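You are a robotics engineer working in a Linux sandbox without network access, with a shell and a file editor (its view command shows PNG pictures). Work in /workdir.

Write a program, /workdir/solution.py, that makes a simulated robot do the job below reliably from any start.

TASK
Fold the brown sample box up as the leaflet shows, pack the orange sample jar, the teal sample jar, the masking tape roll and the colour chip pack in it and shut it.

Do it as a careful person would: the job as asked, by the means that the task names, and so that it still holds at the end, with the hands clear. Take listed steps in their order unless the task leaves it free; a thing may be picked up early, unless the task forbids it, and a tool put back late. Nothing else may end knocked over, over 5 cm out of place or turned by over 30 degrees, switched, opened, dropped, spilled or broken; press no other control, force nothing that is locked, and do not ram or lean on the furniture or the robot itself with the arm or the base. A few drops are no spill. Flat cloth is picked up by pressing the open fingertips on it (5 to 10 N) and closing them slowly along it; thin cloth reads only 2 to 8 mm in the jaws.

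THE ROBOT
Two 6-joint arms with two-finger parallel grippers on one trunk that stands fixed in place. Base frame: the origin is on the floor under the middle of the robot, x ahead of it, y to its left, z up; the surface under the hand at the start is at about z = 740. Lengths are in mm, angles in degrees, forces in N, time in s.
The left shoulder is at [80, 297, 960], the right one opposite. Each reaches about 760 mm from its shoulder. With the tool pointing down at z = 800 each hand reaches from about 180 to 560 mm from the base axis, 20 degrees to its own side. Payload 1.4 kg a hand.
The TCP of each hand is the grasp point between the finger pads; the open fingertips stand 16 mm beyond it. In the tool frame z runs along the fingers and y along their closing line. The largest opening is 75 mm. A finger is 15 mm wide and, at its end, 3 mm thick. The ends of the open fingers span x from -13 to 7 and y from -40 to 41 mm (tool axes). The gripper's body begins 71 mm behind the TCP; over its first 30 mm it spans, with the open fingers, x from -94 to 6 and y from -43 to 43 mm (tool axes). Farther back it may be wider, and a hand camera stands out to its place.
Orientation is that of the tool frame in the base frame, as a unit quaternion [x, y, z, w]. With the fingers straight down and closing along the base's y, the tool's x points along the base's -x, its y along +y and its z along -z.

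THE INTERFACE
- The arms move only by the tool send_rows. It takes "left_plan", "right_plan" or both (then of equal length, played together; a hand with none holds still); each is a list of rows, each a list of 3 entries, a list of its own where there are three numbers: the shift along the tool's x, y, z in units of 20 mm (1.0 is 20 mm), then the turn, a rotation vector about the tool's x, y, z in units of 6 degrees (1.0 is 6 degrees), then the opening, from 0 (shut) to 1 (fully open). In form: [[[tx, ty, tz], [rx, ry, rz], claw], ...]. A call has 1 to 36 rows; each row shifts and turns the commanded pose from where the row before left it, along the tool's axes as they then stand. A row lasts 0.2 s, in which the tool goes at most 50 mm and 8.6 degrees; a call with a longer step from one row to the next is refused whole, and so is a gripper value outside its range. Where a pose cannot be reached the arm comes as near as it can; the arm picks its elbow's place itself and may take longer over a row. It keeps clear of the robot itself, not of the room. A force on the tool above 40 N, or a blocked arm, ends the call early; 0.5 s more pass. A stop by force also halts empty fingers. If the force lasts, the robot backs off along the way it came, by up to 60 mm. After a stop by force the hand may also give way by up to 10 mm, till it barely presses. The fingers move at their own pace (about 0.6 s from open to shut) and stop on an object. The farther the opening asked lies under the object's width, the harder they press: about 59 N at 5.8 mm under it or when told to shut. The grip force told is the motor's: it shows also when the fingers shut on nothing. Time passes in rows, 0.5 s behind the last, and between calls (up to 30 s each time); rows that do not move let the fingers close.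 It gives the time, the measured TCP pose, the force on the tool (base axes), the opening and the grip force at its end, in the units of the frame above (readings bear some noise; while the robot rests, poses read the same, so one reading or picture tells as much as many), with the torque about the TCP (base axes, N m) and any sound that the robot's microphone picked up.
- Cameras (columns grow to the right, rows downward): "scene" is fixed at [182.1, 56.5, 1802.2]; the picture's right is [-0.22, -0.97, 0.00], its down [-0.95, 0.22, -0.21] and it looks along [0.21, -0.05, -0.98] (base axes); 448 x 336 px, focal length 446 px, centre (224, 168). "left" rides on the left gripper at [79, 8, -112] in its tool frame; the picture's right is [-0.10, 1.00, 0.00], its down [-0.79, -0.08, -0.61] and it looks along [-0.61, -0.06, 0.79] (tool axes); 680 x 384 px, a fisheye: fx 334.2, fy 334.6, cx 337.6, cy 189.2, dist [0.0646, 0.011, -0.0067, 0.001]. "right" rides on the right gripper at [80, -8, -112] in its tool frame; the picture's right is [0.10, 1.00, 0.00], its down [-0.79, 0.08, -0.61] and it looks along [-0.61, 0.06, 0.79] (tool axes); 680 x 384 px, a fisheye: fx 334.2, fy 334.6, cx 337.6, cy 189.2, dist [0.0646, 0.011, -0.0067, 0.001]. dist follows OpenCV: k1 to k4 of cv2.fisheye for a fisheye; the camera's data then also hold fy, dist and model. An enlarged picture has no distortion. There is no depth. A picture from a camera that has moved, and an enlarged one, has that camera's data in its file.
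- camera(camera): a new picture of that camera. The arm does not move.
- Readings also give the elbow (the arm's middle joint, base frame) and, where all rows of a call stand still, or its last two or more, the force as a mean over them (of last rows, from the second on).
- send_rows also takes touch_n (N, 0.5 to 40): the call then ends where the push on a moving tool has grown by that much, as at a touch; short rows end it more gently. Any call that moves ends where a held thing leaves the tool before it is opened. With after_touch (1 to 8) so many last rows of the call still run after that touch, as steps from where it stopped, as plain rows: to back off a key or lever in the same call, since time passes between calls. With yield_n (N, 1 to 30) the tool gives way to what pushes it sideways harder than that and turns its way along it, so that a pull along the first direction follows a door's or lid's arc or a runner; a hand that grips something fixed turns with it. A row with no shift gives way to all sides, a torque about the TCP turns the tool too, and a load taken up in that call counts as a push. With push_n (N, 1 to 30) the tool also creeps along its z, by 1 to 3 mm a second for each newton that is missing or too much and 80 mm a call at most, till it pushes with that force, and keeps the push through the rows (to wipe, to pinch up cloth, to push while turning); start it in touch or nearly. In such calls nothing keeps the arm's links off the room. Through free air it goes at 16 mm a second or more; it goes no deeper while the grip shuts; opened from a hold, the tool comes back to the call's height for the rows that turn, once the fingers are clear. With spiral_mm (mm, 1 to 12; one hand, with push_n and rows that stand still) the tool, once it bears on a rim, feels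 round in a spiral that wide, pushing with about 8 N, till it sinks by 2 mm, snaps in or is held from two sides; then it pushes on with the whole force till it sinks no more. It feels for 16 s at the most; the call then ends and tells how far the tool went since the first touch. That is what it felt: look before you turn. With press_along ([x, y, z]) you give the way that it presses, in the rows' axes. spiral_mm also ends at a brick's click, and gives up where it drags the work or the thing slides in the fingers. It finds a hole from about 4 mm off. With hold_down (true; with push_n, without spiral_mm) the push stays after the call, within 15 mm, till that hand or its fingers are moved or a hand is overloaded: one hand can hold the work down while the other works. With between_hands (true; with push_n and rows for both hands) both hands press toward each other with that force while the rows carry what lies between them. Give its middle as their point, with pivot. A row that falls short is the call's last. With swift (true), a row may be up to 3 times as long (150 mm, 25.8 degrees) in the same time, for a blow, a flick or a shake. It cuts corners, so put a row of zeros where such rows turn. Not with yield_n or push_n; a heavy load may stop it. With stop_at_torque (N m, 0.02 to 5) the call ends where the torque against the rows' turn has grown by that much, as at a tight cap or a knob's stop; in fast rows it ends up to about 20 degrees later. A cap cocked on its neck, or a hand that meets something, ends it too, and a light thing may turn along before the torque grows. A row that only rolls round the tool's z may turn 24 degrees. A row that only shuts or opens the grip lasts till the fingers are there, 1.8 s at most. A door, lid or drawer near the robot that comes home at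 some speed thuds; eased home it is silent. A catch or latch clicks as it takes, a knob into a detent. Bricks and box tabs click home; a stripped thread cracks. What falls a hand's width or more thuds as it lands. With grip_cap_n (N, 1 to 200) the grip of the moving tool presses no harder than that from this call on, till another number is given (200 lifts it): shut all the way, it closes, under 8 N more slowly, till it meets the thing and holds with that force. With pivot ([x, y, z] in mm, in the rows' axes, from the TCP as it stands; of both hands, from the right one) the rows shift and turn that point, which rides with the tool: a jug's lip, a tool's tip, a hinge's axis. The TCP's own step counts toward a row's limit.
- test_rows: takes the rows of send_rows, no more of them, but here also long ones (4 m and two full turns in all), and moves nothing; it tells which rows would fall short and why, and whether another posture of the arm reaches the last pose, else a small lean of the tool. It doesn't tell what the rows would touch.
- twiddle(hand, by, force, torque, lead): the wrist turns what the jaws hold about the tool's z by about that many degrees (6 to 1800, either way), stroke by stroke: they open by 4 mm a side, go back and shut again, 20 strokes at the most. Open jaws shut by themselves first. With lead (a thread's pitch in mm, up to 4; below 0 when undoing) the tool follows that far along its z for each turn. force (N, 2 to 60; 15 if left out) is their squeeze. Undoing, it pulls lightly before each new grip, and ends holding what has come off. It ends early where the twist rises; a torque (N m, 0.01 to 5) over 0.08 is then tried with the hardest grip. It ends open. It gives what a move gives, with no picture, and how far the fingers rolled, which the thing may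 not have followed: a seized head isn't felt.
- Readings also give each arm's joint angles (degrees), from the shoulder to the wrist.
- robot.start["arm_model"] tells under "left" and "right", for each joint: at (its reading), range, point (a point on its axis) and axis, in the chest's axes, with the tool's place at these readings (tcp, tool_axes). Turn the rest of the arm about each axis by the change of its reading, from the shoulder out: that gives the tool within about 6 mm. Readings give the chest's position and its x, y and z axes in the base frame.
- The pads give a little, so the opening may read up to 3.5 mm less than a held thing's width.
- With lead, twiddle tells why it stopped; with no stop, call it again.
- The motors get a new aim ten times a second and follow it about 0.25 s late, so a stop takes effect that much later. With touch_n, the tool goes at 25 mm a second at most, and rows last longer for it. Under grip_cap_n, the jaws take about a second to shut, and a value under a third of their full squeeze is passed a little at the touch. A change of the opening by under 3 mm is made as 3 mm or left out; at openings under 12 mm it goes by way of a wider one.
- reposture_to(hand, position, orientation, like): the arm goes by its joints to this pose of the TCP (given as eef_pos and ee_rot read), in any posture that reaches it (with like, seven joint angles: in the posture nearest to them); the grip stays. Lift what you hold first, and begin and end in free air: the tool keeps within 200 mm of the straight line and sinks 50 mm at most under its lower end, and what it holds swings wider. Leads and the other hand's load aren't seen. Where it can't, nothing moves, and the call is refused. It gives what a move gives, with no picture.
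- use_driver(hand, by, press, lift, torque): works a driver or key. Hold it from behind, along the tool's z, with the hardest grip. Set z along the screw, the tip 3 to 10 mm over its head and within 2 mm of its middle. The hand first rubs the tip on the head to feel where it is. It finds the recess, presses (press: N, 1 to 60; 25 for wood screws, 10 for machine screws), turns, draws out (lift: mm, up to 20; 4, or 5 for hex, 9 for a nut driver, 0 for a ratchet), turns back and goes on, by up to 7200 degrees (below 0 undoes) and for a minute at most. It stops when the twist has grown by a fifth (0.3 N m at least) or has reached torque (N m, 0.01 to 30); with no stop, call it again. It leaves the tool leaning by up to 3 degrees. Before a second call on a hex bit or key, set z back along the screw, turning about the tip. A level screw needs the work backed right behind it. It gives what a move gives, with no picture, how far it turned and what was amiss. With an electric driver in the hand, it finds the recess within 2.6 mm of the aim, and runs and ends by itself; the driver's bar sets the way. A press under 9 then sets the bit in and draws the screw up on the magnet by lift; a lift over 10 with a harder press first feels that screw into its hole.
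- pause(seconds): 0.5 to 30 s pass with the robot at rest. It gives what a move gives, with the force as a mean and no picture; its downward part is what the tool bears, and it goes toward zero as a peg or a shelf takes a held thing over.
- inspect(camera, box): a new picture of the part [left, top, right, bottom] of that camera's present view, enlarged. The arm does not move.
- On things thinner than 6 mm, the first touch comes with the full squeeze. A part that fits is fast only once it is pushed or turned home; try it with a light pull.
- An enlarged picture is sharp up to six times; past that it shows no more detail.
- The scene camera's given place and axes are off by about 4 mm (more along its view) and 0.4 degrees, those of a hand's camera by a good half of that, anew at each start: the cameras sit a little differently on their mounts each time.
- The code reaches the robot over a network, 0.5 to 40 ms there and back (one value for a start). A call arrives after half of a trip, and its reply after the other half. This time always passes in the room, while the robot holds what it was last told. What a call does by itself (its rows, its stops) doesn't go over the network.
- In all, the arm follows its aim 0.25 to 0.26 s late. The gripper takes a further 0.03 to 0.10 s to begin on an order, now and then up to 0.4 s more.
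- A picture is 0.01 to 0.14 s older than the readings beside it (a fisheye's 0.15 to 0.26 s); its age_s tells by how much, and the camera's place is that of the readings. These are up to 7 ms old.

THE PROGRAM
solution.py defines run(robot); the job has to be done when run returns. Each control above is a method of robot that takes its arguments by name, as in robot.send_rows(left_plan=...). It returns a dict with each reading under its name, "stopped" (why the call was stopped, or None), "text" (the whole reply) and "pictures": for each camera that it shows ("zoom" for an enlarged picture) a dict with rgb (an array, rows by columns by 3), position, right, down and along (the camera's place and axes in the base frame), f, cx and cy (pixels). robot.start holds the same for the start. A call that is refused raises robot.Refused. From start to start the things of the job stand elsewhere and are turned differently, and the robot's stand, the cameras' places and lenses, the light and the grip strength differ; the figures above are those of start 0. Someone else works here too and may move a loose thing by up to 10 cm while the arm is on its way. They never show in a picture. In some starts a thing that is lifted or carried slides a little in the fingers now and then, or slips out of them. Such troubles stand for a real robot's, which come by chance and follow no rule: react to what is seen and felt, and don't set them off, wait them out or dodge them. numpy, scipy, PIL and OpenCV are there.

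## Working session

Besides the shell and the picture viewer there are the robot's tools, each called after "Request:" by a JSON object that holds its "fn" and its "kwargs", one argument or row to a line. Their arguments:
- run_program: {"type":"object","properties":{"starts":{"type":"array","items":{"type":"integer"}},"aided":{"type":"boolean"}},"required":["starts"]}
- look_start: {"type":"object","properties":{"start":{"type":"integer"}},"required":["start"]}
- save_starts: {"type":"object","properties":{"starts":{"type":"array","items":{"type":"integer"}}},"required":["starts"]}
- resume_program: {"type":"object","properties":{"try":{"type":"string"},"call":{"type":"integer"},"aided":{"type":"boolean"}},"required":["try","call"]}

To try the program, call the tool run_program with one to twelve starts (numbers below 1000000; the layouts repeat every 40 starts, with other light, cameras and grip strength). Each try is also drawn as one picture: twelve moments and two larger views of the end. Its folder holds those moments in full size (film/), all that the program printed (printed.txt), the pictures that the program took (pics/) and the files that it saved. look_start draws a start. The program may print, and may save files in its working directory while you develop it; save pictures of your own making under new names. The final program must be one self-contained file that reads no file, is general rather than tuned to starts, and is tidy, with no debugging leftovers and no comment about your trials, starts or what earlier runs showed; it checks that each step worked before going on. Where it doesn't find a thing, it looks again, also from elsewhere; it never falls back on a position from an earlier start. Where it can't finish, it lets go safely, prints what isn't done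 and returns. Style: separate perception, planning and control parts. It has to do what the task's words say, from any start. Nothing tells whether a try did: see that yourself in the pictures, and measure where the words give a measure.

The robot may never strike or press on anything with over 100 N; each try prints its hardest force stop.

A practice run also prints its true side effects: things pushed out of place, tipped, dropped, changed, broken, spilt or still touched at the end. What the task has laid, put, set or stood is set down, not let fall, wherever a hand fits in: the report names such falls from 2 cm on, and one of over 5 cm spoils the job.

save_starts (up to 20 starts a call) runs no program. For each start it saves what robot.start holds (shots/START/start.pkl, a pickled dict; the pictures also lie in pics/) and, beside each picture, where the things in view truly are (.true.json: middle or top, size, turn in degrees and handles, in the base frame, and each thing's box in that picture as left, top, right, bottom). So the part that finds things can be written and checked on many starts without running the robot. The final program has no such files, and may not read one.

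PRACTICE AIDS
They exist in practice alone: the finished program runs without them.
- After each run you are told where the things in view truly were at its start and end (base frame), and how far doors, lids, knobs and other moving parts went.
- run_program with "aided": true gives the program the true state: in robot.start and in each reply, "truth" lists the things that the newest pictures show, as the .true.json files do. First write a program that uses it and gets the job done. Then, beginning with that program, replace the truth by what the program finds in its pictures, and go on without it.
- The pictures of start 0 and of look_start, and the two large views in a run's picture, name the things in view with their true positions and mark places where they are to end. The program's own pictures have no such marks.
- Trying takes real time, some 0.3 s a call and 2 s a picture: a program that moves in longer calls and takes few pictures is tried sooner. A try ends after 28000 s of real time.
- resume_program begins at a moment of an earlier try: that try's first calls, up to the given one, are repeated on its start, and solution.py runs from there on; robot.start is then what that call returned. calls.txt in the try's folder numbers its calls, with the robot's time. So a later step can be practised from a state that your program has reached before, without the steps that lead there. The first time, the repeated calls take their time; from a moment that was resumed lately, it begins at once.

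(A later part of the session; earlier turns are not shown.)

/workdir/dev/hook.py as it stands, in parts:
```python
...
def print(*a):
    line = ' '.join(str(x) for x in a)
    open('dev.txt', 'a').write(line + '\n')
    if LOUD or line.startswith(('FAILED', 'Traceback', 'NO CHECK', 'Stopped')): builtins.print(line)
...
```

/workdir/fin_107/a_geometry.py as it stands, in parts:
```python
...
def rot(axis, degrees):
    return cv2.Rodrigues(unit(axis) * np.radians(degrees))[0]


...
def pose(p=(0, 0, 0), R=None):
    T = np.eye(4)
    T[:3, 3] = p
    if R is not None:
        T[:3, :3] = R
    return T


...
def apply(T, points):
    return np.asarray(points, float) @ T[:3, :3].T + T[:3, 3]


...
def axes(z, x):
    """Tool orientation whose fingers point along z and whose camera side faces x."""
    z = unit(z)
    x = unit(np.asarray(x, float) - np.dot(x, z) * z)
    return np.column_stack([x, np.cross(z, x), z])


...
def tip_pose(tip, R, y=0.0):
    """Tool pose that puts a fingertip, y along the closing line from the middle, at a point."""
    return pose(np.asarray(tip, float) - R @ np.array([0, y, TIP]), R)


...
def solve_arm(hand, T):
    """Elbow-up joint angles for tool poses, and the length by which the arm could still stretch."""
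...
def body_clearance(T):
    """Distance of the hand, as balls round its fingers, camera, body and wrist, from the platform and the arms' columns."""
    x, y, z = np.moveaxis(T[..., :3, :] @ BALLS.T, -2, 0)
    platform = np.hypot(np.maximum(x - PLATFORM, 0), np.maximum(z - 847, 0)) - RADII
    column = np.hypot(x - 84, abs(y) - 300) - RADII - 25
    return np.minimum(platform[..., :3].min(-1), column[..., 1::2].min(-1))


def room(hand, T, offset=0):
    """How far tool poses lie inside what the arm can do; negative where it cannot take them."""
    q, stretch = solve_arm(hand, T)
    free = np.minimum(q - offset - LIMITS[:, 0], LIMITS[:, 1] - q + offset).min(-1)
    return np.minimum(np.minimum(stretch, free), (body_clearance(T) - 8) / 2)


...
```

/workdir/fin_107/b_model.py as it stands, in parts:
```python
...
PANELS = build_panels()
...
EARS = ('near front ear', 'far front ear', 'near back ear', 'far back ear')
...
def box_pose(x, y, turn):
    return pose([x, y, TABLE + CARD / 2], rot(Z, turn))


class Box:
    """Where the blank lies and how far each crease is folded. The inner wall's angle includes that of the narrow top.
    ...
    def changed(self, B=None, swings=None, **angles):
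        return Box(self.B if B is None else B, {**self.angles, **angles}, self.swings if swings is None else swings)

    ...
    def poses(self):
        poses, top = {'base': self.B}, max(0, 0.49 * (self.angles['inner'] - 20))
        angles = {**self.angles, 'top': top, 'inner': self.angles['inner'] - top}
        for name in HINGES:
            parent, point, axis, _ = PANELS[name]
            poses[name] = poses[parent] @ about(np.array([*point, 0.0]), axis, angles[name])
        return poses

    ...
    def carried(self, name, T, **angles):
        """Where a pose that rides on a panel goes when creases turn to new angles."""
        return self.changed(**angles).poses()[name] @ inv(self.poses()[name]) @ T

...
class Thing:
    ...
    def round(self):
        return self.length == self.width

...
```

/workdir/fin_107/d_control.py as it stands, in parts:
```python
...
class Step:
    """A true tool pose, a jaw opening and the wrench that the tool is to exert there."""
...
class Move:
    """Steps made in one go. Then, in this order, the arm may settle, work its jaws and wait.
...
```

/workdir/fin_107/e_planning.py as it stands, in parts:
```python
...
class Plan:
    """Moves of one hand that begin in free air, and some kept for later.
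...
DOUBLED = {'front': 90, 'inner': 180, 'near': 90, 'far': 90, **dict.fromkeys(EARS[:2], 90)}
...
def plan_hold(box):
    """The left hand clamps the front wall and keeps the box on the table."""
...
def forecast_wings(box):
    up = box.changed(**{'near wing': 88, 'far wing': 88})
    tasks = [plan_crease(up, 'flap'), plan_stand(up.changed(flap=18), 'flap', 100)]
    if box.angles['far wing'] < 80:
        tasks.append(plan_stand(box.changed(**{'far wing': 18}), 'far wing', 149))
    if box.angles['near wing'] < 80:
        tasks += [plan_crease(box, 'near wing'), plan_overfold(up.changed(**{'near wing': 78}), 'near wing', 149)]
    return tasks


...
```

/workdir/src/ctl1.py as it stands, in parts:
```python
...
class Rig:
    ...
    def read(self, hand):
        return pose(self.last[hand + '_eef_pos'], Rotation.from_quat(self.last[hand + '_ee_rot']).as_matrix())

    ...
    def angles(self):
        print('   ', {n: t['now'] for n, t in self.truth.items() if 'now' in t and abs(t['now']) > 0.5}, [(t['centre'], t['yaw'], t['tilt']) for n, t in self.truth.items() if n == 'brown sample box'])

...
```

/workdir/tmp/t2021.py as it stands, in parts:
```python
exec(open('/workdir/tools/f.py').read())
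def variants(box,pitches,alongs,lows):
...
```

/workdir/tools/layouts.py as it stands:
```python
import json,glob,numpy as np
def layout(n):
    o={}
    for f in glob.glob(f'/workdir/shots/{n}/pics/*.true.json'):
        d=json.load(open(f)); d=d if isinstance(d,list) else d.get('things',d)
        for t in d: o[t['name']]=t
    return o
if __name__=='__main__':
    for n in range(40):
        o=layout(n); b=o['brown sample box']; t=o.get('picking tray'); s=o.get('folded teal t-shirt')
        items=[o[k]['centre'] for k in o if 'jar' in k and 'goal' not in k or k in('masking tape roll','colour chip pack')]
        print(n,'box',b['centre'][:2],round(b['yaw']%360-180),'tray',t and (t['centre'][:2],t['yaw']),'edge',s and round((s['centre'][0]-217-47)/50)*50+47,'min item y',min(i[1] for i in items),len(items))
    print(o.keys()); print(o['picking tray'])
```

```bash
cd /workdir && sed -n 342,400p fin/e_planning.py; sed -n 500,545p fin/e_planning.py; cat dev/hook.py
```

```text
def plan_ear(box, name, held):
    """Clamps an ear from above and twists it round its crease, then sets its side upright again."""
    side, start, press = PANELS[name][0], box.angles[name], 7
    su, sv = np.sign(np.mean(PANELS[name][3], 0))
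    c, k = box.crease(name)
    middle = box.at(su * 85, sv * 30)
    for camera, lean, ahead in itertools.product((1, -1), (0, 12, -12), (0, 10, 20)):
        T = grasp_pose(box, name, (su * 124, sv * 120), camera, lean)
        if T[:3, 0] @ (T[:3, 3] - c) > 0:
            T = grasp_pose(box, name, (su * 124, sv * 130), camera, lean)
        turned = lambda angle, tilt=min(box.angles[side], 87): box.carried(name, T, **{name: angle, side: tilt})
        first, rest = start + ahead, rest_angle(held)
        yield Plan('right', box, [
            Move(Step(turned(first, box.angles[side]) @ pose([0, 0, -40]), 36 + ahead)),
            Move(turned(first, box.angles[side]), settle=1, jaws=0),
            Move(*(Step(turned(a), 0, -press * Z, middle, k * 90 * (a > first)) for a in np.linspace(first, held, 18)),
                 turn=8, wait=10),
            Move(*(Step(turned(a), 0, -press * Z * (a > rest + 5), middle) for a in np.linspace(held, rest, 6)[1:]), turn=8),
            Move(Step(turned(rest, 95), 0, -5 * Z, dwell=2), jaws=36),
            Move(turned(rest, 92) @ pose([0, 0, -45]))], [name, side], abs(lean) / 4 + ahead / 8, {name: rest - 2},
            feet=[box.at(su * 92, sv * 84), box.at(su * 92, 0)])


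def plan_pin(box):
    """The shut right hand presses the base to the table."""
    spot = box.at(-20, -58, CARD / 2)
    for lean in (0, 12):
        R = box.B[:3, :3] @ rot(X, 10) @ rot(Y, -lean) @ DOWN
        yield Plan('right', box, [
            Move(Step(tip_pose(spot + 65 * Z, R), 0)),
            Move(tip_pose(spot + 3 * Z, R), settle=1.5),
            Move(Step(tip_pose(spot, R), 0, -25 * Z, spot), lead=0)], ['base'], lean / 4)


def plan_raise_front(box, least=76):
    """The left hand's lower finger slips under the tongue and swings it up about the front crease, in to a least radius."""
    for pitch in (10, 0, 20):
        cut = Section(box, 'front', 0, -1, pitch)

        def under(a, z, inward=0, up=0):
            return Step(cut.hand(cut.spot(a, z), -45, -54), 54, inward * cut.n + up * Z, cut.spot(a, z))

        def arc(angle, force=4.5):
            radius = np.interp(angle, (5, 35), (96, least))
            return under(-radius * cos(angle), radius * sin(angle), force * sin(angle) + cos(angle), force * cos(angle))

        yield Plan('left', box, [
            Move(under(-122, 40)),
            Move(under(-122, 3), settle=1.5),
            Move(under(-97, 3, 1), stride=10),
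            Move(*map(arc, (8, 16, 25, 35, 45, 55, 65, 75, 85, 95, 103)), stride=12, wait=8),
            Move(arc(85, 0), arc(70, 0), arc(55, 0), under(-95, 85), under(-115, 95), stride=15)],
            branch('front'), abs(pitch - 10) / 5, {'front': 50})


DOUBLED = {'front': 90, 'inner': 180, 'near': 90, 'far': 90, **dict.fromkeys(EARS[:2], 90)}


def astride(box, pitch, a, z, roll, width, inward=0, down=0):
def corner(box, pitch, opening, push=1.0, back=0):
    """The open right hand astride the lid's crease: its upper tip on the lid, its lower one behind the back wall."""
    P, v = box.changed(back=90, lid=90 - opening).poses()['lid'], box.B[:3, 1]
    upper = apply(P, [0, -139.3 - 62, -CARD / 2])
    across = upper - box.at(0, -88.5, 40)
    R = (box.B[:3, :3] @ rot(X, min(bearing(across @ v, across[2]), 58))
         @ rot(Y, -pitch - np.interp(opening, (20, 70), (0, 10))) @ DOWN)
    return Step(tip_pose(upper - back * v, R, np.sign(R[:, 1] @ v) * (OPEN / 2 + 1)), OPEN, 6.1 * push * P[:3, 2], upper)


def plan_lower_lid(box):
    """Folds the lid down till the tuck flap hangs over the front wall.

    Its later moves steady the lid, dip the flap in ever harder, press the lid home and leave it, or else open it again.
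    """
    behind = -86.6 - apply(inv(box.B) @ box.poses()['lid'], [[0, -139.3, 0], [0, -235, 0]])[:, 1].min()
    away = pose(30 * Z - 15 * box.B[:3, 1])
    for pitch in (10, 20, 0):
        at = functools.partial(corner, box, pitch)
        low = at(90, 0, behind + 8)
        yield Plan('right', box, [
            Move(Step(low.T @ pose(-80 * Z), OPEN)), Move(low, stride=15),
            Move(*map(at, (90, 75, 60, 47, 36)), at(AJAR, 0.6), stride=10)],
            branch('back') + ['near', 'far', *EARS], abs(pitch - 10) / 5, later=[
                Move(at(AJAR, 0.6), settle=2),
                Move(at(18), at(10, 1.3), stride=5, wait=1), *(Move(at(10, push), wait=1) for push in (1.8, 2.3, 2.8, 3.3, 3.7, 4)),
                Move(at(5, 1.3), at(0, 1.5), stride=5, wait=10),
                Move(at(0, 0), away @ at(0).T, away @ away @ away @ at(0).T, stride=6),
                Move(*(at(opening, 0.5) for opening in (36, 47, 60, 75)), at(90, 0), at(90, 0, 60), stride=10)])


def plan_press_lid(box):
    """The shut right hand presses the lid home behind its tuck flap."""
    spot = apply(box.poses()['lid'], [0, -280, -CARD / 2])
    home = box.at(0, 54, 48)
    for yaw, lean in itertools.product((0, 90, -90), (0, 15)):
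        R = leant('right', pose(spot, box.B[:3, :3] @ rot(Z, yaw) @ DOWN), lean)[:3, :3]
        T = tip_pose(home, R)
        yield Plan('right', box, [Move(Step(tip_pose(spot + 60 * Z, R), 0)), Move(tip_pose(spot + 8 * Z, R)),
                                  Move(Step(T, 0, -7 * Z, home), stride=8, wait=5), Move(T, pose(70 * Z) @ T, stride=12)],
                   list(PANELS), lean / 5, SHUT)


def wedge(box, v, z, inward=0, down=0):
    """The shut left hand with its inner face upright before the tuck flap."""
    tip = box.at(0, v, z)


# ======================= DEV HOOK (not part of the final program)
import pickle, glob, os, time, traceback
np.set_printoptions(precision=1, suppress=True, linewidth=220)
import builtins
def print(*a):
    line = ' '.join(str(x) for x in a)
    open('dev.txt', 'a').write(line + '\n')
    if LOUD or line.startswith(('FAILED', 'Traceback', 'NO CHECK', 'Stopped')): builtins.print(line)
LOUD = False
TRUTH = {}; CALLS = [0]; LOG = []; NOW = [0.0]; CUR = {}; FITS = []
_NAMES = {'right side': 'near', 'left side': 'far', 'front wall': 'front', 'wall top': 'top', 'inner wall': 'inner', 'back wall': 'back', 'lid': 'lid', 'tuck flap': 'flap'}
def myname(n): return _NAMES.get(n) or n.replace('right', 'near').replace('left', 'far').replace('lid wing', 'wing').replace('lid ', '')
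def short(n): return ''.join(w[0] for w in n.split()) if ' ' in n else n
def true_angles(fresh=False):
    a = {myname(n): t['now'] for n, t in TRUTH.items() if 'now' in t and (not fresh or t['call'] == CALLS[0])}
    if 'inner' in a: a['TOP'] = a.pop('top', 0); a['inner'] += a['TOP']
    return a
def peek(label=''):
    job = CUR['job']; r = job.rig.call('camera', camera='scene')
    print(CALLS[0], 'peek', label, ' '.join('%s %.0f' % (short(n), a) for n, a in true_angles().items() if abs(a) > 2.5 and 'back ear' not in n), np.array(Box(true_box()).place).round())
def true_box():
    b = TRUTH['brown sample box']; return box_pose(*b['centre'][:2], b['yaw'] - 180)
_call = Rig.call
def call(self, control, **a):
    CALLS[0] += 1
    r = _call(self, control, **a)
    NOW[0] = r.get('t', NOW[0])
    for t in r.get('truth', []):
        o = TRUTH.get(t['name'])
        if o and 'shirt' not in t['name'] and 'box' not in t['name'] and control == 'camera' and np.linalg.norm(np.subtract(o['centre'], t['centre'])) > 2.5: print('   **', CALLS[0], t['name'], o['centre'], t['centre'], t.get('tilt'))
    for t in r.get('truth', []): TRUTH[t['name'].replace('brown sample box ', '')] = dict(t, call=CALLS[0])
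    if control in ('send_rows', 'reposture_to', 'pause'):
        for line in r['text'].split('\n'):
            if not line.startswith(('t:', 'left_', 'right_', 'chest', 'left joints', 'right joints', 'stops so far', 'force')) and line.strip():
                print('   !!', CALLS[0], line[:170].replace('; the commanded pose is now the measured one', ''))
    LOG.append(dict(n=CALLS[0], control=control, t=NOW[0], text=r['text'], arms={h: dict(at=x.at, goal=x.goal.T, wrench=x.goal.wrench, width=x.width, aim=x.aim, read=x.read, force=r.get(h + '_ft_force')) for h, x in self.arms.items()}))
    return r
Rig.call = call
def freeze(o):
    if isinstance(o, dict): return {k: freeze(v) for k, v in o.items()}
    if isinstance(o, list): return [freeze(v) for v in o]
    if type(o).__name__ in globals() and hasattr(o, '__dict__') and not isinstance(o, type):
        return ('@', type(o).__name__, id(o), {k: freeze(v) for k, v in o.__dict__.items() if k != 'robot'})
    return o
def thaw(o, robot, seen):
    if isinstance(o, dict): return {k: thaw(v, robot, seen) for k, v in o.items()}
    if isinstance(o, list): return [thaw(v, robot, seen) for v in o]
    if isinstance(o, tuple) and len(o) == 4 and isinstance(o[0], str) and o[0] == '@':
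        if o[2] not in seen:
            c = globals()[o[1]]; x = seen[o[2]] = c.__new__(c); x.__dict__.update(thaw(o[3], robot, seen))
            if o[1] == 'Rig': x.robot = robot
        return seen[o[2]]
    return o
def checkpoint(job, index):
    print('== CK', CALLS[0], 't %.0f' % NOW[0], 'next', job.steps()[index][0].__name__ if index < len(job.steps()) else 'end', 'real %.0f' % (time.time() - T0))
    pickle.dump((freeze(job), TRUTH, CALLS[0], index), open('ck_%.1f_%d.pkl' % (NOW[0], CALLS[0]), 'wb'))
_look = Rig.look
def look(self, hand):
    v = _look(self, hand); CUR['view'] = v; CUR['n'] = CALLS[0]
    return v
Rig.look = look
def remember(kind, args, fit=None):
    v = CUR['view']
    if KEEP:
        with open('fits.pkl', 'ab') as f: pickle.dump([dict(kind=kind, n=CUR['n'], view=freeze(v) if not FITS or FITS[-1] != CUR['n'] else None, args=freeze(list(args)), fit=freeze(fit), truth=(true_box(), true_angles()) if 'brown sample box' in TRUTH else None)], f)
    FITS.append(CUR['n'])
def errs(box):
    if 'brown sample box' not in TRUTH: return np.array(box.place)
    return np.array(box.place) - Box(true_box()).place
_locate = Sight.locate
def locate(self, box, loose, ranges, earlier=(), held=False):
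    fit = _locate(self, box, loose, ranges, earlier, held); tr = true_angles(); remember('locate', (box, list(loose), dict(ranges)), fit)
    print(CALLS[0], ' see' + '+' * len(earlier), '%.2f' % fit.share(), '' if fit.firm else 'WEAK', np.array(fit.box.place).round(), 'err', errs(fit.box).round(),
          ' '.join('%s %.0f/%.0f' % (short(n), fit.box.angles[n], tr.get(n, np.nan)) + '?' * int(fit.spread(n) > 3 or fit.share(n) < 0.5) for n in loose))
    return fit
Sight.locate = locate
_flat = Sight.locate_flat
def flat(self, box, wide):
    fit = _flat(self, box, wide); remember('flat', (box, wide), fit)
    E = inv(box.B) @ fit.box.B
    if fit.share() < 0.7 or VERBOSE: print(CALLS[0], ' flat' + 'W' * wide, '%.2f' % fit.share(), 'miss', E[:3, 3], rotvec(E[:3, :3]), 'sd', np.sqrt(np.diag(fit.covariance))[:6])
    return fit
Sight.locate_flat = flat
_align = Sight.align
def align(self, box):
    fit = _align(self, box)
    remember('align', (box,), fit); E = inv(box.B) @ fit.box.B
    CUR['align'] = 'al %.2f/%d %s' % (fit.share(), len(fit.found), np.r_[E[:3, 3], rotvec(E[:3, :3])[2]])
    if fit.share() <= 0.55: print(CALLS[0], CUR['align'])
    return fit
Sight.align = align
_cal = Job.calibrate
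def cal(self, hand, *a):
    r = _cal(self, hand, *a); c = self.arms[hand].calibration
    print(CALLS[0], 'cal', hand, len(c.samples), c.numbers, 'cast', (100 * c.cast).round(), 'err', errs(self.box)); return r
Job.calibrate = cal
_act = Job.act
def act(self, planner, *a, **k):
    n = CALLS[0]; r = _act(self, planner, *a, **k); p = CUR['plan']
    print('%d-%d' % (n, CALLS[0]), planner.__name__[5:], *[np.array(Box(x).place).round() if isinstance(x, np.ndarray) and x.shape == (4, 4) else x for x in a if not hasattr(x, '__dict__') and not isinstance(x, list)], 'room %.0f cost %.0f' % (p.room(self.arms[p.hand].calibration.offset), p.cost + 2 * p.shortfall), CUR.get('align'), '' if r else 'STOPPED')
    return r
Job.act = act
_notice = Job.notice
_seek = seek_thing
def seek_thing(view, thing, box, middle, reach):
    m, T = _seek(view, thing, box, middle, reach); t = TRUTH.get(thing.name)
    remember('thing', (thing, box, middle, reach), (m, T))
    print(CALLS[0], ' thing', thing.name[:6], '%.2f' % m, T[:2, 3].round(), t and T[:2, 3] - t['centre'][:2], t and t.get('tilt'), 'uv', apply(inv(box.B), T[:3, 3])[:2].round())
    return m, T
_carry_out = Job.carry_out
def carry_out(self, plan):
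    r = _carry_out(self, plan)
    if plan.things or plan.later and len(plan.later) == 2: print(CALLS[0], ' did', plan.hand, 'rating %.0f' % self.rating(plan), 'tilt %.0f' % np.degrees(np.arccos(-plan.poses[0][2, 2])), 'w', self.arms[plan.hand].width)
    return r
Job.carry_out = carry_out
Box.flap_tip = lambda self: apply(inv(self.B) @ self.poses()['flap'], [0, PANELS['flap'][3][0][1], 0])
_watch = Job.watch_wedge
def watch(self):
    r = _watch(self); t = Box(true_box(), {k: x for k, x in true_angles().items() if k in HINGES}) if 'brown sample box' in TRUTH else self.box
    print('     flap', self.box.flap_tip()[1:], 'true', t.flap_tip()[1:], 'L', r, 'back %.0f' % t.angles['back'])
    return r
Job.watch_wedge = watch
_dip = Job.dip_flap
def dip(self, dips):
    n = CALLS[0]
    try: _dip(self, dips)
    finally: print(CALLS[0], 'dips', (CALLS[0] - n) // 2, 'lag %.1f' % self.arms['right'].lag)
Job.dip_flap = dip
_fail = Failure.__init__
def fail(self, text):
    _fail(self, text)
    if type(self) is not Stopped: print(CALLS[0], 'RAISED', text)
Failure.__init__ = fail
_stand = Job.stand
def stand(self, forecast, name, *a):
    n = CALLS[0]; _stand(self, forecast, name, *a)
    if CALLS[0] > n and 'index' in CUR: self.rig.call('pause', seconds=0.5); checkpoint(self, CUR['index'])
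Job.stand = stand
_best = Job.best
def best(self, plans):
    CUR['plan'] = _best(self, plans); return CUR['plan']
Job.best = best
_table = Table.__init__
def table(self, views):
    pickle.dump(freeze(views), open('table.pkl', 'wb'))
    _table(self, views); t = TRUTH.get('picking tray')
    print('table edge', self.edge, 'right', self.right, 'tray', self.tray.mean(0), np.linalg.norm(self.tray[1:3] - self.tray[:2], axis=1), t and t['centre'])
Table.__init__ = table
KEEP = True; VERBOSE = PROFILE = False; STOP = None; T0 = time.time(); EXTRA = None
def run(robot):
    first = 0
    if robot.start['t'] > 1:
        files = [f for f in glob.glob('/workdir/runs/*/ck_%.1f_*.pkl' % robot.start['t'])]
        for f in sorted(files, key=os.path.getmtime)[::-1]:
            o, t, n, first = pickle.load(open(f, 'rb')); job = thaw(o, robot, {})
            if np.linalg.norm(job.arms['right'].read[:3, 3] - robot.start['right_eef_pos']) + np.linalg.norm(job.arms['left'].read[:3, 3] - robot.start['left_eef_pos']) < 3: break
        else: print('NO CHECKPOINT', robot.start['t'], files); return
        TRUTH.update(t); CALLS[0] = n
        for a in job.arms.values(): a.__dict__.setdefault('gain', 1.0)
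        job.box.__dict__.setdefault('swings', ())
        if hasattr(job, 'scene'):
            job.rig.scene = job.__dict__.pop('scene'); job.rig.scene.cast = np.subtract(job.rig.scene.brown, BROWN)
            for a in job.arms.values(): a.calibration.casts = [np.subtract(b, BROWN) for b in a.calibration.browns]; a.view.cast = a.calibration.cast; a.grip = 0
    else:
        job = Job(robot)
        for t in robot.start.get('truth', []): TRUTH[t['name'].replace('brown sample box ', '')] = dict(t, call=0)
    CUR['job'] = job
    if PROFILE:
        import cProfile; prof = cProfile.Profile(time.process_time); prof.enable()
    try:
        if EXTRA: return EXTRA(job)
        for index, (step, name) in list(enumerate(job.steps()))[first:]:
            if step.__name__ == STOP: break
            CUR['index'] = index
            job.attempt(step); job.rig.call('pause', seconds=0.5); checkpoint(job, index + 1)
    except Failure as e: print('FAILED in', step.__name__ if not EXTRA else 'extra', e)
    except Exception: print(traceback.format_exc()[-1200:])
    finally:
        try:
            if not EXTRA and STOP is None: job.let_go()
        finally:
            if PROFILE: prof.disable(); prof.dump_stats('prof.out')
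            print('cpu %.0f real %.0f' % (time.process_time(), time.time() - T0))
            pickle.dump(LOG, open('log.pkl', 'wb'))
```

```bash
cd /workdir && cat > tmp/w1.py <<'E'
exec(open('/workdir/tools/f.py').read())
def plan_wing(box,name,held,opts):
    su=np.sign(PANELS[name][1][0]); P=box.poses()[name]; start=box.angles[name]; b0=box.angles['back']
    for lean,ahead,rise in opts:
        T=tip_pose(apply(P,[su*120,-268,0]),P[:3,:3]@axes(Y,-su*X)@rot(Y,lean))
        first=start+ahead
        turned=lambda a: box.carried(name,T,**{name:a,'back':b0+rise*(a-first)/(held-first)})
        p=Plan('right',box,[Move(Step(turned(first)@pose(-40*Z),36)),Move(turned(first),jaws=0),Move(*(Step(turned(a),0) for a in np.linspace(first,held,18)))],[name,'lid','flap'])
        p.opt=(lean,ahead,rise); yield p
def plan_fl(box,held):
    P=box.poses()['flap']
    for camera,lean in itertools.product((1,-1),(0,15,-15,30,-30)):
        T=tip_pose(apply(P,[0,-322,0]),P[:3,:3]@axes(Y,camera*X)@rot(Y,lean))
        turned=lambda a: box.carried('flap',T,flap=a)
        p=Plan('right',box,[Move(Step(T@pose(-40*Z),36)),Move(T,jaws=0),Move(*(Step(turned(a),0) for a in np.linspace(0,held,12)))],['lid','flap'])
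        p.opt=(camera,lean); yield p
def plan_sw(box):
    box=box.changed(back=22); P=box.poses()['flap']
    for camera,lean in itertools.product((1,-1),(0,15,-15,30,-30)):
        T=tip_pose(apply(P,[0,-315,0]),P[:3,:3]@axes(Y,camera*X)@rot(Y,lean))
        turned=lambda a: box.carried('flap',T,back=min(a,90),lid=max(a-90,0))
        p=Plan('right',box,[Move(Step(T@pose(-60*Z),36)),Move(T,jaws=0),Move(*(Step(turned(a),0) for a in np.linspace(22,104,12)))],['lid','flap'])
        p.opt=(camera,lean); yield p
A={**DOUBLED,**dict.fromkeys(EARS,88),'back':40}
for place in [(330,-120,0),(400,-120,0),(400,-220,0),(450,-100,0),(450,-200,0),(465,-100,-15),(465,-100,15),(400,-150,-20),(400,-150,20)]:
    box=Box(box_pose(*place),A); print(place,'hold',max(p.room(0) for p in plan_hold(box)).round())
    for name in ('far wing','near wing'):
        print('  ',name,[(p.opt,int(p.room(0))) for p in plan_wing(box,name,150,[(l,a,r) for l in (0,15,30) for a,r in ((0,0),(20,0),(0,40))])])
    print('   flap',[(p.opt,int(p.room(0))) for p in plan_fl(box,102)])
    print('   swing',[(p.opt,int(p.room(0))) for p in plan_sw(box)])
box=Box(box_pose(420,-130,0),A)
for name in ('far wing','near wing'):
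    for p in plan_wing(box,name,150,[(0,0,0),(20,0,0)]):
        q,s=solve_arm('right',p.poses); print(name,p.opt); print(np.c_[q,s,body_clearance(p.poses)][::3].round())
E
python3 tmp/w1.py
```

```text
(330, -120, 0) hold -18.0
   far wing [((0, 0, 0), -61), ((0, 20, 0), -60), ((0, 0, 40), -19), ((15, 0, 0), -57), ((15, 20, 0), -57), ((15, 0, 40), -47), ((30, 0, 0), -90), ((30, 20, 0), -68), ((30, 0, 40), -90)]
   near wing [((0, 0, 0), -56), ((0, 20, 0), -61), ((0, 0, 40), -59), ((15, 0, 0), -56), ((15, 20, 0), -60), ((15, 0, 40), -54), ((30, 0, 0), -59), ((30, 20, 0), -61), ((30, 0, 40), -55)]
   flap [((1, 0), -59), ((1, 15), -60), ((1, -15), -61), ((1, 30), -54), ((1, -30), -57), ((-1, 0), -12), ((-1, 15), -27), ((-1, -15), 1), ((-1, 30), -51), ((-1, -30), 15)]
   swing [((1, 0), -57), ((1, 15), -61), ((1, -15), -57), ((1, 30), -56), ((1, -30), -60), ((-1, 0), -39), ((-1, 15), -51), ((-1, -15), -20), ((-1, 30), -54), ((-1, -30), -6)]
(400, -120, 0) hold -5.0
   far wing [((0, 0, 0), -57), ((0, 20, 0), -57), ((0, 0, 40), -53), ((15, 0, 0), -110), ((15, 20, 0), -94), ((15, 0, 40), -110), ((30, 0, 0), -156), ((30, 20, 0), -134), ((30, 0, 40), -156)]
   near wing [((0, 0, 0), -56), ((0, 20, 0), -59), ((0, 0, 40), -60), ((15, 0, 0), -56), ((15, 20, 0), -56), ((15, 0, 40), -54), ((30, 0, 0), -55), ((30, 20, 0), -58), ((30, 0, 40), -54)]
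   flap [((1, 0), -59), ((1, 15), -60), ((1, -15), -61), ((1, 30), -47), ((1, -30), -58), ((-1, 0), -23), ((-1, 15), -43), ((-1, -15), 0), ((-1, 30), -64), ((-1, -30), 23)]
   swing [((1, 0), -58), ((1, 15), -60), ((1, -15), -58), ((1, 30), -61), ((1, -30), -72), ((-1, 0), -46), ((-1, 15), -81), ((-1, -15), -32), ((-1, 30), -112), ((-1, -30), -5)]
(400, -220, 0) hold -4.0
   far wing [((0, 0, 0), -106), ((0, 20, 0), -97), ((0, 0, 40), -106), ((15, 0, 0), -155), ((15, 20, 0), -135), ((15, 0, 40), -155), ((30, 0, 0), -193), ((30, 20, 0), -166), ((30, 0, 40), -193)]
   near wing [((0, 0, 0), -60), ((0, 20, 0), -59), ((0, 0, 40), -55), ((15, 0, 0), -61), ((15, 20, 0), -59), ((15, 0, 40), -60), ((30, 0, 0), -60), ((30, 20, 0), -58), ((30, 0, 40), -56)]
   flap [((1, 0), -57), ((1, 15), -36), ((1, -15), -60), ((1, 30), -27), ((1, -30), -77), ((-1, 0), -50), ((-1, 15), -86), ((-1, -15), -35), ((-1, 30), -113), ((-1, -30), -2)]
   swing [((1, 0), -63), ((1, 15), -59), ((1, -15), -105), ((1, 30), -59), ((1, -30), -139), ((-1, 0), -115), ((-1, 15), -146), ((-1, -15), -75), ((-1, 30), -169), ((-1, -30), -41)]
(450, -100, 0) hold 18.0
   far wing [((0, 0, 0), -88), ((0, 20, 0), -81), ((0, 0, 40), -88), ((15, 0, 0), -150), ((15, 20, 0), -134), ((15, 0, 40), -150), ((30, 0, 0), -199), ((30, 20, 0), -178), ((30, 0, 40), -199)]
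   near wing [((0, 0, 0), -57), ((0, 20, 0), -58), ((0, 0, 40), -55), ((15, 0, 0), -58), ((15, 20, 0), -60), ((15, 0, 40), -53), ((30, 0, 0), -61), ((30, 20, 0), -57), ((30, 0, 40), -54)]
   flap [((1, 0), -61), ((1, 15), -60), ((1, -15), -59), ((1, 30), -52), ((1, -30), -61), ((-1, 0), -33), ((-1, 15), -63), ((-1, -15), 1), ((-1, 30), -102), ((-1, -30), 31)]
   swing [((1, 0), -61), ((1, 15), -59), ((1, -15), -57), ((1, 30), -61), ((1, -30), -100), ((-1, 0), -66), ((-1, 15), -110), ((-1, -15), -36), ((-1, 30), -146), ((-1, -30), 2)]
(450, -200, 0) hold 20.0
   far wing [((0, 0, 0), -136), ((0, 20, 0), -127), ((0, 0, 40), -136), ((15, 0, 0), -189), ((15, 20, 0), -170), ((15, 0, 40), -189), ((30, 0, 0), -231), ((30, 20, 0), -205), ((30, 0, 40), -231)]
   near wing [((0, 0, 0), -61), ((0, 20, 0), -58), ((0, 0, 40), -58), ((15, 0, 0), -61), ((15, 20, 0), -60), ((15, 0, 40), -60), ((30, 0, 0), -61), ((30, 20, 0), -61), ((30, 0, 40), -56)]
   flap [((1, 0), -60), ((1, 15), -42), ((1, -15), -61), ((1, 30), -35), ((1, -30), -104), ((-1, 0), -72), ((-1, 15), -113), ((-1, -15), -30), ((-1, 30), -144), ((-1, -30), 3)]
   swing [((1, 0), -75), ((1, 15), -60), ((1, -15), -122), ((1, 30), -60), ((1, -30), -161), ((-1, 0), -133), ((-1, 15), -170), ((-1, -15), -88), ((-1, 30), -197), ((-1, -30), -35)]
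(465, -100, -15) hold 38.0
   far wing [((0, 0, 0), -42), ((0, 20, 0), -42), ((0, 0, 40), -13), ((15, 0, 0), -74), ((15, 20, 0), -63), ((15, 0, 40), -74), ((30, 0, 0), -130), ((30, 20, 0), -115), ((30, 0, 40), -130)]
   near wing [((0, 0, 0), -56), ((0, 20, 0), -58), ((0, 0, 40), -58), ((15, 0, 0), -61), ((15, 20, 0), -60), ((15, 0, 40), -57), ((30, 0, 0), -54), ((30, 20, 0), -32), ((30, 0, 40), -54)]
   flap [((1, 0), -61), ((1, 15), -61), ((1, -15), -58), ((1, 30), -55), ((1, -30), -59), ((-1, 0), -6), ((-1, 15), -30), ((-1, -15), 15), ((-1, 30), -47), ((-1, -30), 30)]
   swing [((1, 0), -61), ((1, 15), -59), ((1, -15), -60), ((1, 30), -61), ((1, -30), -56), ((-1, 0), -25), ((-1, 15), -59), ((-1, -15), -2), ((-1, 30), -86), ((-1, -30), 5)]
(465, -100, 15) hold 19.0
   far wing [((0, 0, 0), -187), ((0, 20, 0), -178), ((0, 0, 40), -187), ((15, 0, 0), -241), ((15, 20, 0), -222), ((15, 0, 40), -241), ((30, 0, 0), -284), ((30, 20, 0), -258), ((30, 0, 40), -284)]
   near wing [((0, 0, 0), -59), ((0, 20, 0), -61), ((0, 0, 40), -55), ((15, 0, 0), -56), ((15, 20, 0), -58), ((15, 0, 40), -58), ((30, 0, 0), -57), ((30, 20, 0), -58), ((30, 0, 40), -60)]
   flap [((1, 0), -60), ((1, 15), -41), ((1, -15), -108), ((1, 30), -37), ((1, -30), -153), ((-1, 0), -119), ((-1, 15), -163), ((-1, -15), -65), ((-1, 30), -196), ((-1, -30), -11)]
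   swing [((1, 0), -118), ((1, 15), -61), ((1, -15), -168), ((1, 30), -61), ((1, -30), -209), ((-1, 0), -179), ((-1, 15), -218), ((-1, -15), -130), ((-1, 30), -248), ((-1, -30), -70)]
(400, -150, -20) hold 14.0
   far wing [((0, 0, 0), -56), ((0, 20, 0), -56), ((0, 0, 40), -4), ((15, 0, 0), -36), ((15, 20, 0), -36), ((15, 0, 40), -32), ((30, 0, 0), -67), ((30, 20, 0), -50), ((30, 0, 40), -67)]
   near wing [((0, 0, 0), -60), ((0, 20, 0), -61), ((0, 0, 40), -56), ((15, 0, 0), -56), ((15, 20, 0), -56), ((15, 0, 40), -49), ((30, 0, 0), -57), ((30, 20, 0), -52), ((30, 0, 40), -56)]
   flap [((1, 0), -60), ((1, 15), -60), ((1, -15), -59), ((1, 30), -61), ((1, -30), -59), ((-1, 0), 0), ((-1, 15), -14), ((-1, -15), 15), ((-1, 30), -29), ((-1, -30), 20)]
   swing [((1, 0), -59), ((1, 15), -59), ((1, -15), -57), ((1, 30), -59), ((1, -30), -60), ((-1, 0), -16), ((-1, 15), -32), ((-1, -15), -6), ((-1, 30), -52), ((-1, -30), -13)]
(400, -150, 20) hold -11.0
   far wing [((0, 0, 0), -164), ((0, 20, 0), -153), ((0, 0, 40), -164), ((15, 0, 0), -210), ((15, 20, 0), -188), ((15, 0, 40), -210), ((30, 0, 0), -245), ((30, 20, 0), -216), ((30, 0, 40), -245)]
   near wing [((0, 0, 0), -61), ((0, 20, 0), -57), ((0, 0, 40), -58), ((15, 0, 0), -60), ((15, 20, 0), -57), ((15, 0, 40), -59), ((30, 0, 0), -58), ((30, 20, 0), -56), ((30, 0, 40), -55)]
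   flap [((1, 0), -55), ((1, 15), -38), ((1, -15), -99), ((1, 30), -22), ((1, -30), -136), ((-1, 0), -110), ((-1, 15), -144), ((-1, -15), -67), ((-1, 30), -169), ((-1, -30), -26)]
   swing [((1, 0), -126), ((1, 15), -77), ((1, -15), -167), ((1, 30), -57), ((1, -30), -200), ((-1, 0), -177), ((-1, 15), -207), ((-1, -15), -138), ((-1, 30), -228), ((-1, -30), -90)]
far wing (0, 0, 0)
[[ -23.   79.   14.  112.   45.  -34.  -76.  299.]
 [ -20.   81.   14.  108.   44.  -38.  -55.  289.]
 [ -18.   78.   14.  109.   43.  -62.  -39.  293.]
 [ -17.   75.   14.  111.   43.  -88.  -13.  308.]
 [ -18.   59.   43.   98.   43. -115.   17.  299.]
 [ -20.   49.   63.   90.   44. -144.   47.  266.]
 [ -23.   45.   73.   86.   45. -175.   68.  235.]]
far wing (20, 0, 0)
[[ -19.   83.   14.  126.   55.  -42. -150.  365.]
 [ -16.   83.   14.  121.   55.  -46. -118.  344.]
 [ -13.   78.   14.  116.   59.  -63.  -84.  344.]
 [ -11.   73.   14.  111.   61.  -81.  -31.  334.]
 [ -11.   48.   56.   83.   61. -101.   34.  302.]
 [ -14.   31.   87.   62.   57. -124.  101.  257.]
 [ -19.   24.  104.   48.   50. -152.  153.  216.]]
near wing (0, 0, 0)
[[ -49.   27.  111.   85.   60.  119.  174.   61.]
 [ -44.   23.  120.   76.   56.  133.  206.   52.]
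 [ -38.   18.  119.   79.   53.  164.  204.   76.]
 [ -33.   18.  115.   80.   50. -163.  189.  107.]
 [ -28.   21.  108.   80.   48. -132.  164.  137.]
 [ -26.   28.   99.   81.   47. -103.  137.  143.]
 [ -26.   35.   91.   81.   47.  -76.  113.  130.]]
near wing (20, 0, 0)
[[ -59.   17.  130.   70.   48.  116.  242.   23.]
 [ -50.   10.  139.   56.   45.  138.  278.   25.]
 [ -38.   -4.  139.   55.   50. -179.  279.   60.]
 [ -25.   -3.  130.   58.   57. -141.  244.  101.]
 [ -18.    8.  115.   66.   61. -112.  190.  139.]
 [ -16.   24.   98.   77.   63.  -90.  133.  162.]
 [ -18.   41.   80.   89.   62.  -71.   83.  178.]]
```

```bash
cd /workdir && sed -n 95,335p fin/c_vision.py
```

```text
        if card.sum() > 200:
            self.cast = np.median([red[card], yellow[card]], 1) - BROWN + self.cast


def outline_samples(spacing=5.0):
    """Points along all panels' outlines: panel, place, direction, outward normal, and whether flutes show."""
    rows = []
    for index, (_, _, _, outline) in enumerate(PANELS.values()):
        corners = np.c_[outline, np.zeros(len(outline))]
        for a, b in zip(corners, np.roll(corners, -1, 0)):
            count, along = int(np.linalg.norm(b - a) / spacing), unit(b - a)
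            outward = np.cross(along, Z)
            for s in (np.arange(count) + 0.5) / max(count, 1):
                point = a + s * (b - a)
                joined = any(cv2.pointPolygonTest(np.float32(other[3]), (point + 0.7 * outward)[:2].tolist(), False) > 0
                             for other in PANELS.values())
                rows.append((index, point, along, outward, abs(along[1]) > 0.6 and not joined))
    return [np.array(column) for column in zip(*rows)]


SAMPLES = outline_samples()
CARRIES = np.array([[hinge in lineage(name) for hinge in HINGES] for name in PANELS])


def first_hit(poses, eye, points):
    """Where each ray from the eye meets the card, as a share of the way to its point (inf: nowhere), and its normal there."""
    shares = []
    for name, (normals, offsets) in PLANES.items():
        P = poses[name]
        turned = normals @ P[:3, :3].T
        rate = turned @ (points - eye).T
        share = (offsets - turned @ (eye - P[:3, 3]))[:, None] / np.where(abs(rate) < 1e-9, 1e-9, rate)
        enter, leave = np.where(rate < 0, share, 0).max(0), np.where(rate >= 0, share, np.inf).min(0)
        shares.append(np.where(enter < leave, enter, np.inf))
    return np.min(shares, 0), np.array([poses[name][:3, 2] for name in PLANES])[np.argmin(shares, 0)]


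OUTLINE, SHADE, FLUTES = range(3)


class Marks:
    """What a picture should show of a box: its outline, edges before card of another shade, and dark flutes."""

    def __init__(self, view, box, every=1):
        poses = box.poses()
        panel, point, along, outward, fluted = (column[::every] for column in SAMPLES)
        P = np.array(list(poses.values()))[panel]
        turn = lambda vectors: np.einsum('nij,nj->ni', P[:, :3, :3], vectors)
        point, along, outward, up = turn(point) + P[:, :3, 3], turn(along), turn(outward), P[:, :3, 2]
        sight, distance = unit(view.eye - point), np.linalg.norm(view.eye - point, axis=1)
        facing, above = (sight * outward).sum(1), (sight * up).sum(1)
        face = np.where(facing > 0, -np.sign(above), np.sign(above))[:, None] * up
        rim, away = point + CARD / 2 * face, outward + face
        seen = np.flatnonzero(sample(view.free, view.project(point)) > 0.9)
        probes = np.r_[(rim + 0.4 * away)[seen], (rim + 3 * away)[seen], (point + 0.4 * outward)[seen]]
        share, behind = first_hit(poses, view.eye, probes)
        beside, beyond, edge = (share.reshape(3, -1) - 1) * distance[seen]
        unlike = abs((behind[len(seen):2 * len(seen)] * up[seen]).sum(1)) < 0.8
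        flutes = (fluted & (facing * CARD * view.f[0] / distance > 3))[seen] & (edge > 0)
        kinds = [np.isinf(beside) & np.isinf(beyond),
                 np.isfinite(beside + beyond) & (beside > 6) & (beyond > 6) & unlike & ~flutes, flutes]
        self.kind, index = np.nonzero(kinds)
        index = seen[index]
        self.panel, self.point = panel[index], np.where(self.kind[:, None] == FLUTES, point[index], rim[index])
        self.pixel = view.project(self.point)
        across = unit(view.project(self.point + along[index]) - self.pixel) @ [[0, 1], [-1, 0]]
        outside = view.project(self.point + 0.4 * away[index]) - self.pixel
        self.normal = across * np.sign((across * outside).sum(1))[:, None]
        self.view, self.poses = view, poses

    def jacobian(self):
        """Pixels that each mark moves across itself for each mm and degree of the box's numbers."""
        pull = np.stack([((self.view.project(self.point + 0.1 * axis) - self.pixel) * self.normal).sum(1) * 10
                         for axis in (X, Y, Z)], 1)
        moment, B = np.cross(self.point, pull), self.poses['base']
        swing = lambda point, axis: (moment @ axis - pull @ np.cross(axis, point)) * np.pi / 180
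        columns = list((pull @ B[:3, :3]).T) + [swing(B[:3, 3], axis) for axis in B[:3, :3].T]
        for name, carried in zip(HINGES, CARRIES[self.panel].T):
            _, point, axis, _ = PANELS[name]
            columns.append(carried * swing(apply(self.poses[name], [*point, 0]), self.poses[name][:3, :3] @ axis))
        return np.array(columns).T


ADRIFT = [20, 20, 20, 8, 8, 8]
LEVEL = [20, 20, 1.2, 0.3, 0.3, 8]
HELD = [8, 8, 1.2, 0.3, 0.3, 0.5]
MEASURED = [2.5, 2.5, 1.5, 0.3, 0.3, 0.7]


def foreknowledge(loose, spread=LEVEL):
    """What is known of the box's pose and creases before a picture, as an information matrix."""
    return np.diag(np.array(spread + [12 if name in loose else 1 for name in HINGES], float) ** -2)


class Sight:
    """Fits the model of the box to one picture."""

    def __init__(self, view):
        self.view = view
        red, yellow, light = view.chroma()
        red, yellow = red - BROWN[0], yellow - BROWN[1]
        self.card = (ramp(red, -0.2, -0.04) * ramp(yellow - 1.5 * np.maximum(red, 0), 0.55, 0.3)).astype(np.float32)
        filled = cv2.morphologyEx(light, cv2.MORPH_CLOSE, np.ones((7, 7)))
        self.holes = ramp(filled - light, 0.12, 0.6) * ramp(blur(self.card, 0.8), 0.3, 0.6)
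        self.light, self.blurred = light, {}

    def response(self, marks, pixels, scale):
        """How well pixels (marks by alternatives) show their marks, from 0 to 1."""
        if scale not in self.blurred:
            sigma = max(scale, 1.2)
            self.blurred[scale] = (blur(self.card, 0.6 * scale), blur(self.light, 0.6 * scale),
                                   blur(self.holes, sigma) * (1.5 + 1.2 * sigma))
        card, light, holes = self.blurred[scale]
        step = 1.3 * scale * marks.normal[:, None]
        inner, outer, response = pixels - step, pixels + step, np.zeros(pixels.shape[:2])
        outline, shade, flutes = (marks.kind == kind for kind in (OUTLINE, SHADE, FLUTES))
        inside, outside = sample(card, inner), sample(card, outer)
        contrast = abs(sample(light, inner) - sample(light, outer))
        response[outline] = (inside - outside + 0.7 * inside * ramp(outside, 0.3, 0.6) * contrast / (contrast + 0.25))[outline]
        response[shade] = (contrast / (contrast + 0.12) * ramp((inside + outside) / 2, 0.5, 0.8))[shade]
        response[flutes] = np.tanh(sample(holes, pixels[flutes]))
        return response

    def merit(self, marks, pixels, scale):
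        shown = sample(self.view.free, pixels) > 0.9
        return ((self.response(marks, pixels, scale) - 0.3) * shown).sum(0)

    def seek_place(self, box, reach, turn, scale):
        """The best place on the table within a reach and a turn of the present one."""
        marks = Marks(self.view, box, every=2)
        spacing = scale * np.linalg.norm(self.view.eye - box.at(0, 0)) / self.view.f[0]
        steps = lambda limit, step: np.linspace(-limit, limit, 2 * int(limit / step + 1) + 1)
        shifts = np.array(list(itertools.product(steps(reach, spacing), steps(reach, spacing), [0])))
        middle, found = marks.point.mean(0) if len(marks.point) else box.at(0, 0), []
        for angle in steps(turn, 0.35 * spacing):
            D = about(middle, Z, angle)
            merit = self.merit(marks, self.view.project(apply(D, marks.point)[:, None] + shifts), scale)
            merit -= 0.5 * (np.linalg.norm(shifts, axis=1) / reach + abs(angle) / turn)
            found.append((merit.max(), angle, pose(shifts[merit.argmax()]) @ D))
        return box.changed(max(found, key=lambda entry: entry[:2])[2] @ box.B)

    def seek_angles(self, box, ranges, earlier):
        """The best angles of some creases by this picture and earlier ones, each with the pose that it gave the box."""
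        def merit(angles):
            marks = [(sight, Marks(sight.view, box.changed(B, **angles), every=2)) for sight, B in [(self, box.B), *earlier]]
            return (sum(sight.merit(each, each.pixel[:, None], 3)[0] for sight, each in marks)
                    - 0.01 * sum(abs(angle - box.angles[name]) for name, angle in angles.items()))

        angles = {name: box.angles[name] for name in ranges}
        for name, (low, high) in list(ranges.items()) * min(len(ranges), 2):
            step = 2 if name in ('back', 'lid') else 4
            angles = max(({**angles, name: angle} for angle in np.arange(low, high + step, step)), key=merit)
        return box.changed(**angles)

    def locate(self, box, loose, ranges, earlier=(), held=False):
        """Finds the box, first near where it is expected; `ranges` gives creases that may be anywhere between two angles.

        A box that a hand holds cannot have turned.
        """
        fits, guesses, turn = [], [box], 1 if held else 6
        if len(ranges) > 1:
            guesses += [box.changed(**dict(zip(ranges, angles)))
                        for angles in itertools.product(*(np.linspace(*span, 4)[1:3] for span in ranges.values()))]
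        for wide in (False, True):
            if not any(fit.share() > 0.72 for fit in fits):
                places = [self.seek_place(self.seek_place(guess, 20 * turn + 10, 5 * turn, 12) if wide else guess, 18, turn, 5)
                          for guess in guesses]
                states = places[:1] + [self.seek_angles(placed, ranges, earlier) for placed in places if ranges]
                fits += [self.refine(state, loose, HELD if held else LEVEL) for state in states]
        return max(fits, key=lambda fit: fit.found.sum() - 0.7 * len(fit.found))

    def align(self, box):
        """Finds the box where another look, which may have been the other hand's, has just shown it."""
        near = self.refine(box, spread=MEASURED, radii=(12, 8, 5, 3, 2))
        wide = self.refine(self.seek_place(near.box, 20, 2, 4), spread=MEASURED) if near.share() < 0.75 else near
        return wide if wide.share() > near.share() + 0.15 else near

    def locate_flat(self, box, wide):
        """Finds the flat blank when the camera's height and tilt are in doubt too."""
        if wide:
            box = self.seek_place(box, 120, 20, 14)
        return self.refine(self.seek_place(box, 25, 6, 7), spread=ADRIFT, radii=(24, 16, 10, 6, 4, 3, 2))

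    def refine(self, box, loose=(), spread=LEVEL, radii=(8, 5, 3, 2)):
        """Least squares on the marks."""
        prior = foreknowledge(loose, spread)
        total = np.zeros(len(prior))
        for radius in radii:
            marks = Marks(self.view, box)
            offsets = np.arange(-radius, radius + 0.1, 0.25)
            pixels = marks.pixel[:, None] + offsets[:, None] * marks.normal[:, None]
            response = self.response(marks, pixels, 1) * (sample(self.view.free, pixels) > 0.9)
            best = (response * (1 - 0.3 * (offsets / radius) ** 2)).argmax(1)
            near = np.maximum(response - 0.7 * response[np.arange(len(best)), best, None], 0)
            near *= abs(offsets - offsets[best, None]) < 2.1
            miss = (near * offsets).sum(1) / np.maximum(near.sum(1), 1e-9)
            trust = ramp(response.max(1), 0.25, 0.6) * np.where(marks.kind == OUTLINE, 1, 0.6)
            J, change = marks.jacobian(), np.zeros(len(prior))
            for _ in range(6):
                weight = trust / (1 + ((miss - J @ change) / (0.3 + 0.2 * radius)) ** 2)
                information = J.T @ (J * weight[:, None]) + prior
                change = np.linalg.solve(information, J.T @ (weight * miss) - prior @ total)
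            total += change
            box = Box(box.B @ nudge(change), {name: box.angles[name] + turn for name, turn in zip(HINGES, change[6:])})
        found = (trust > 0.2) & (abs(miss - J @ change) < 1.3)
        return Fit(box, np.linalg.inv(information), marks.panel, found)


class Fit:
    """A box as fitted to a picture."""

    def __init__(self, box, covariance, panels, found):
        self.box, self.covariance, self.panels, self.found = box, covariance, panels, found

    def share(self, name=None):
        """Share of the marks that were found: of all, or of those that a crease carries."""
        chosen = CARRIES[self.panels, HINGES.index(name)] if name else np.ones(len(self.found), bool)
        return self.found[chosen].sum() / (chosen.sum() + 2)

    def spread(self, name):
        index = 6 + HINGES.index(name)
        return np.sqrt(self.covariance[index, index])

    @property
    def firm(self):
        deviation = np.sqrt(np.diag(self.covariance))
        return self.share() > 0.55 and deviation[:2].max() < 1.5 and deviation[5] < 0.7


GRID = 5.0
MAP_X, MAP_Y = np.arange(50, 900, GRID), np.arange(-800, 600, GRID)


def top_map(view, image, z=TABLE):
    """An image of a view laid out on a level plane, rows along x and columns along y."""
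    points = np.stack(np.broadcast_arrays(MAP_X[:, None], MAP_Y, z), -1)
    return sample(image * view.free, view.project(points))


def find_blank(view):
    """The flat blank in a picture of the whole table, which is balanced by it."""
```

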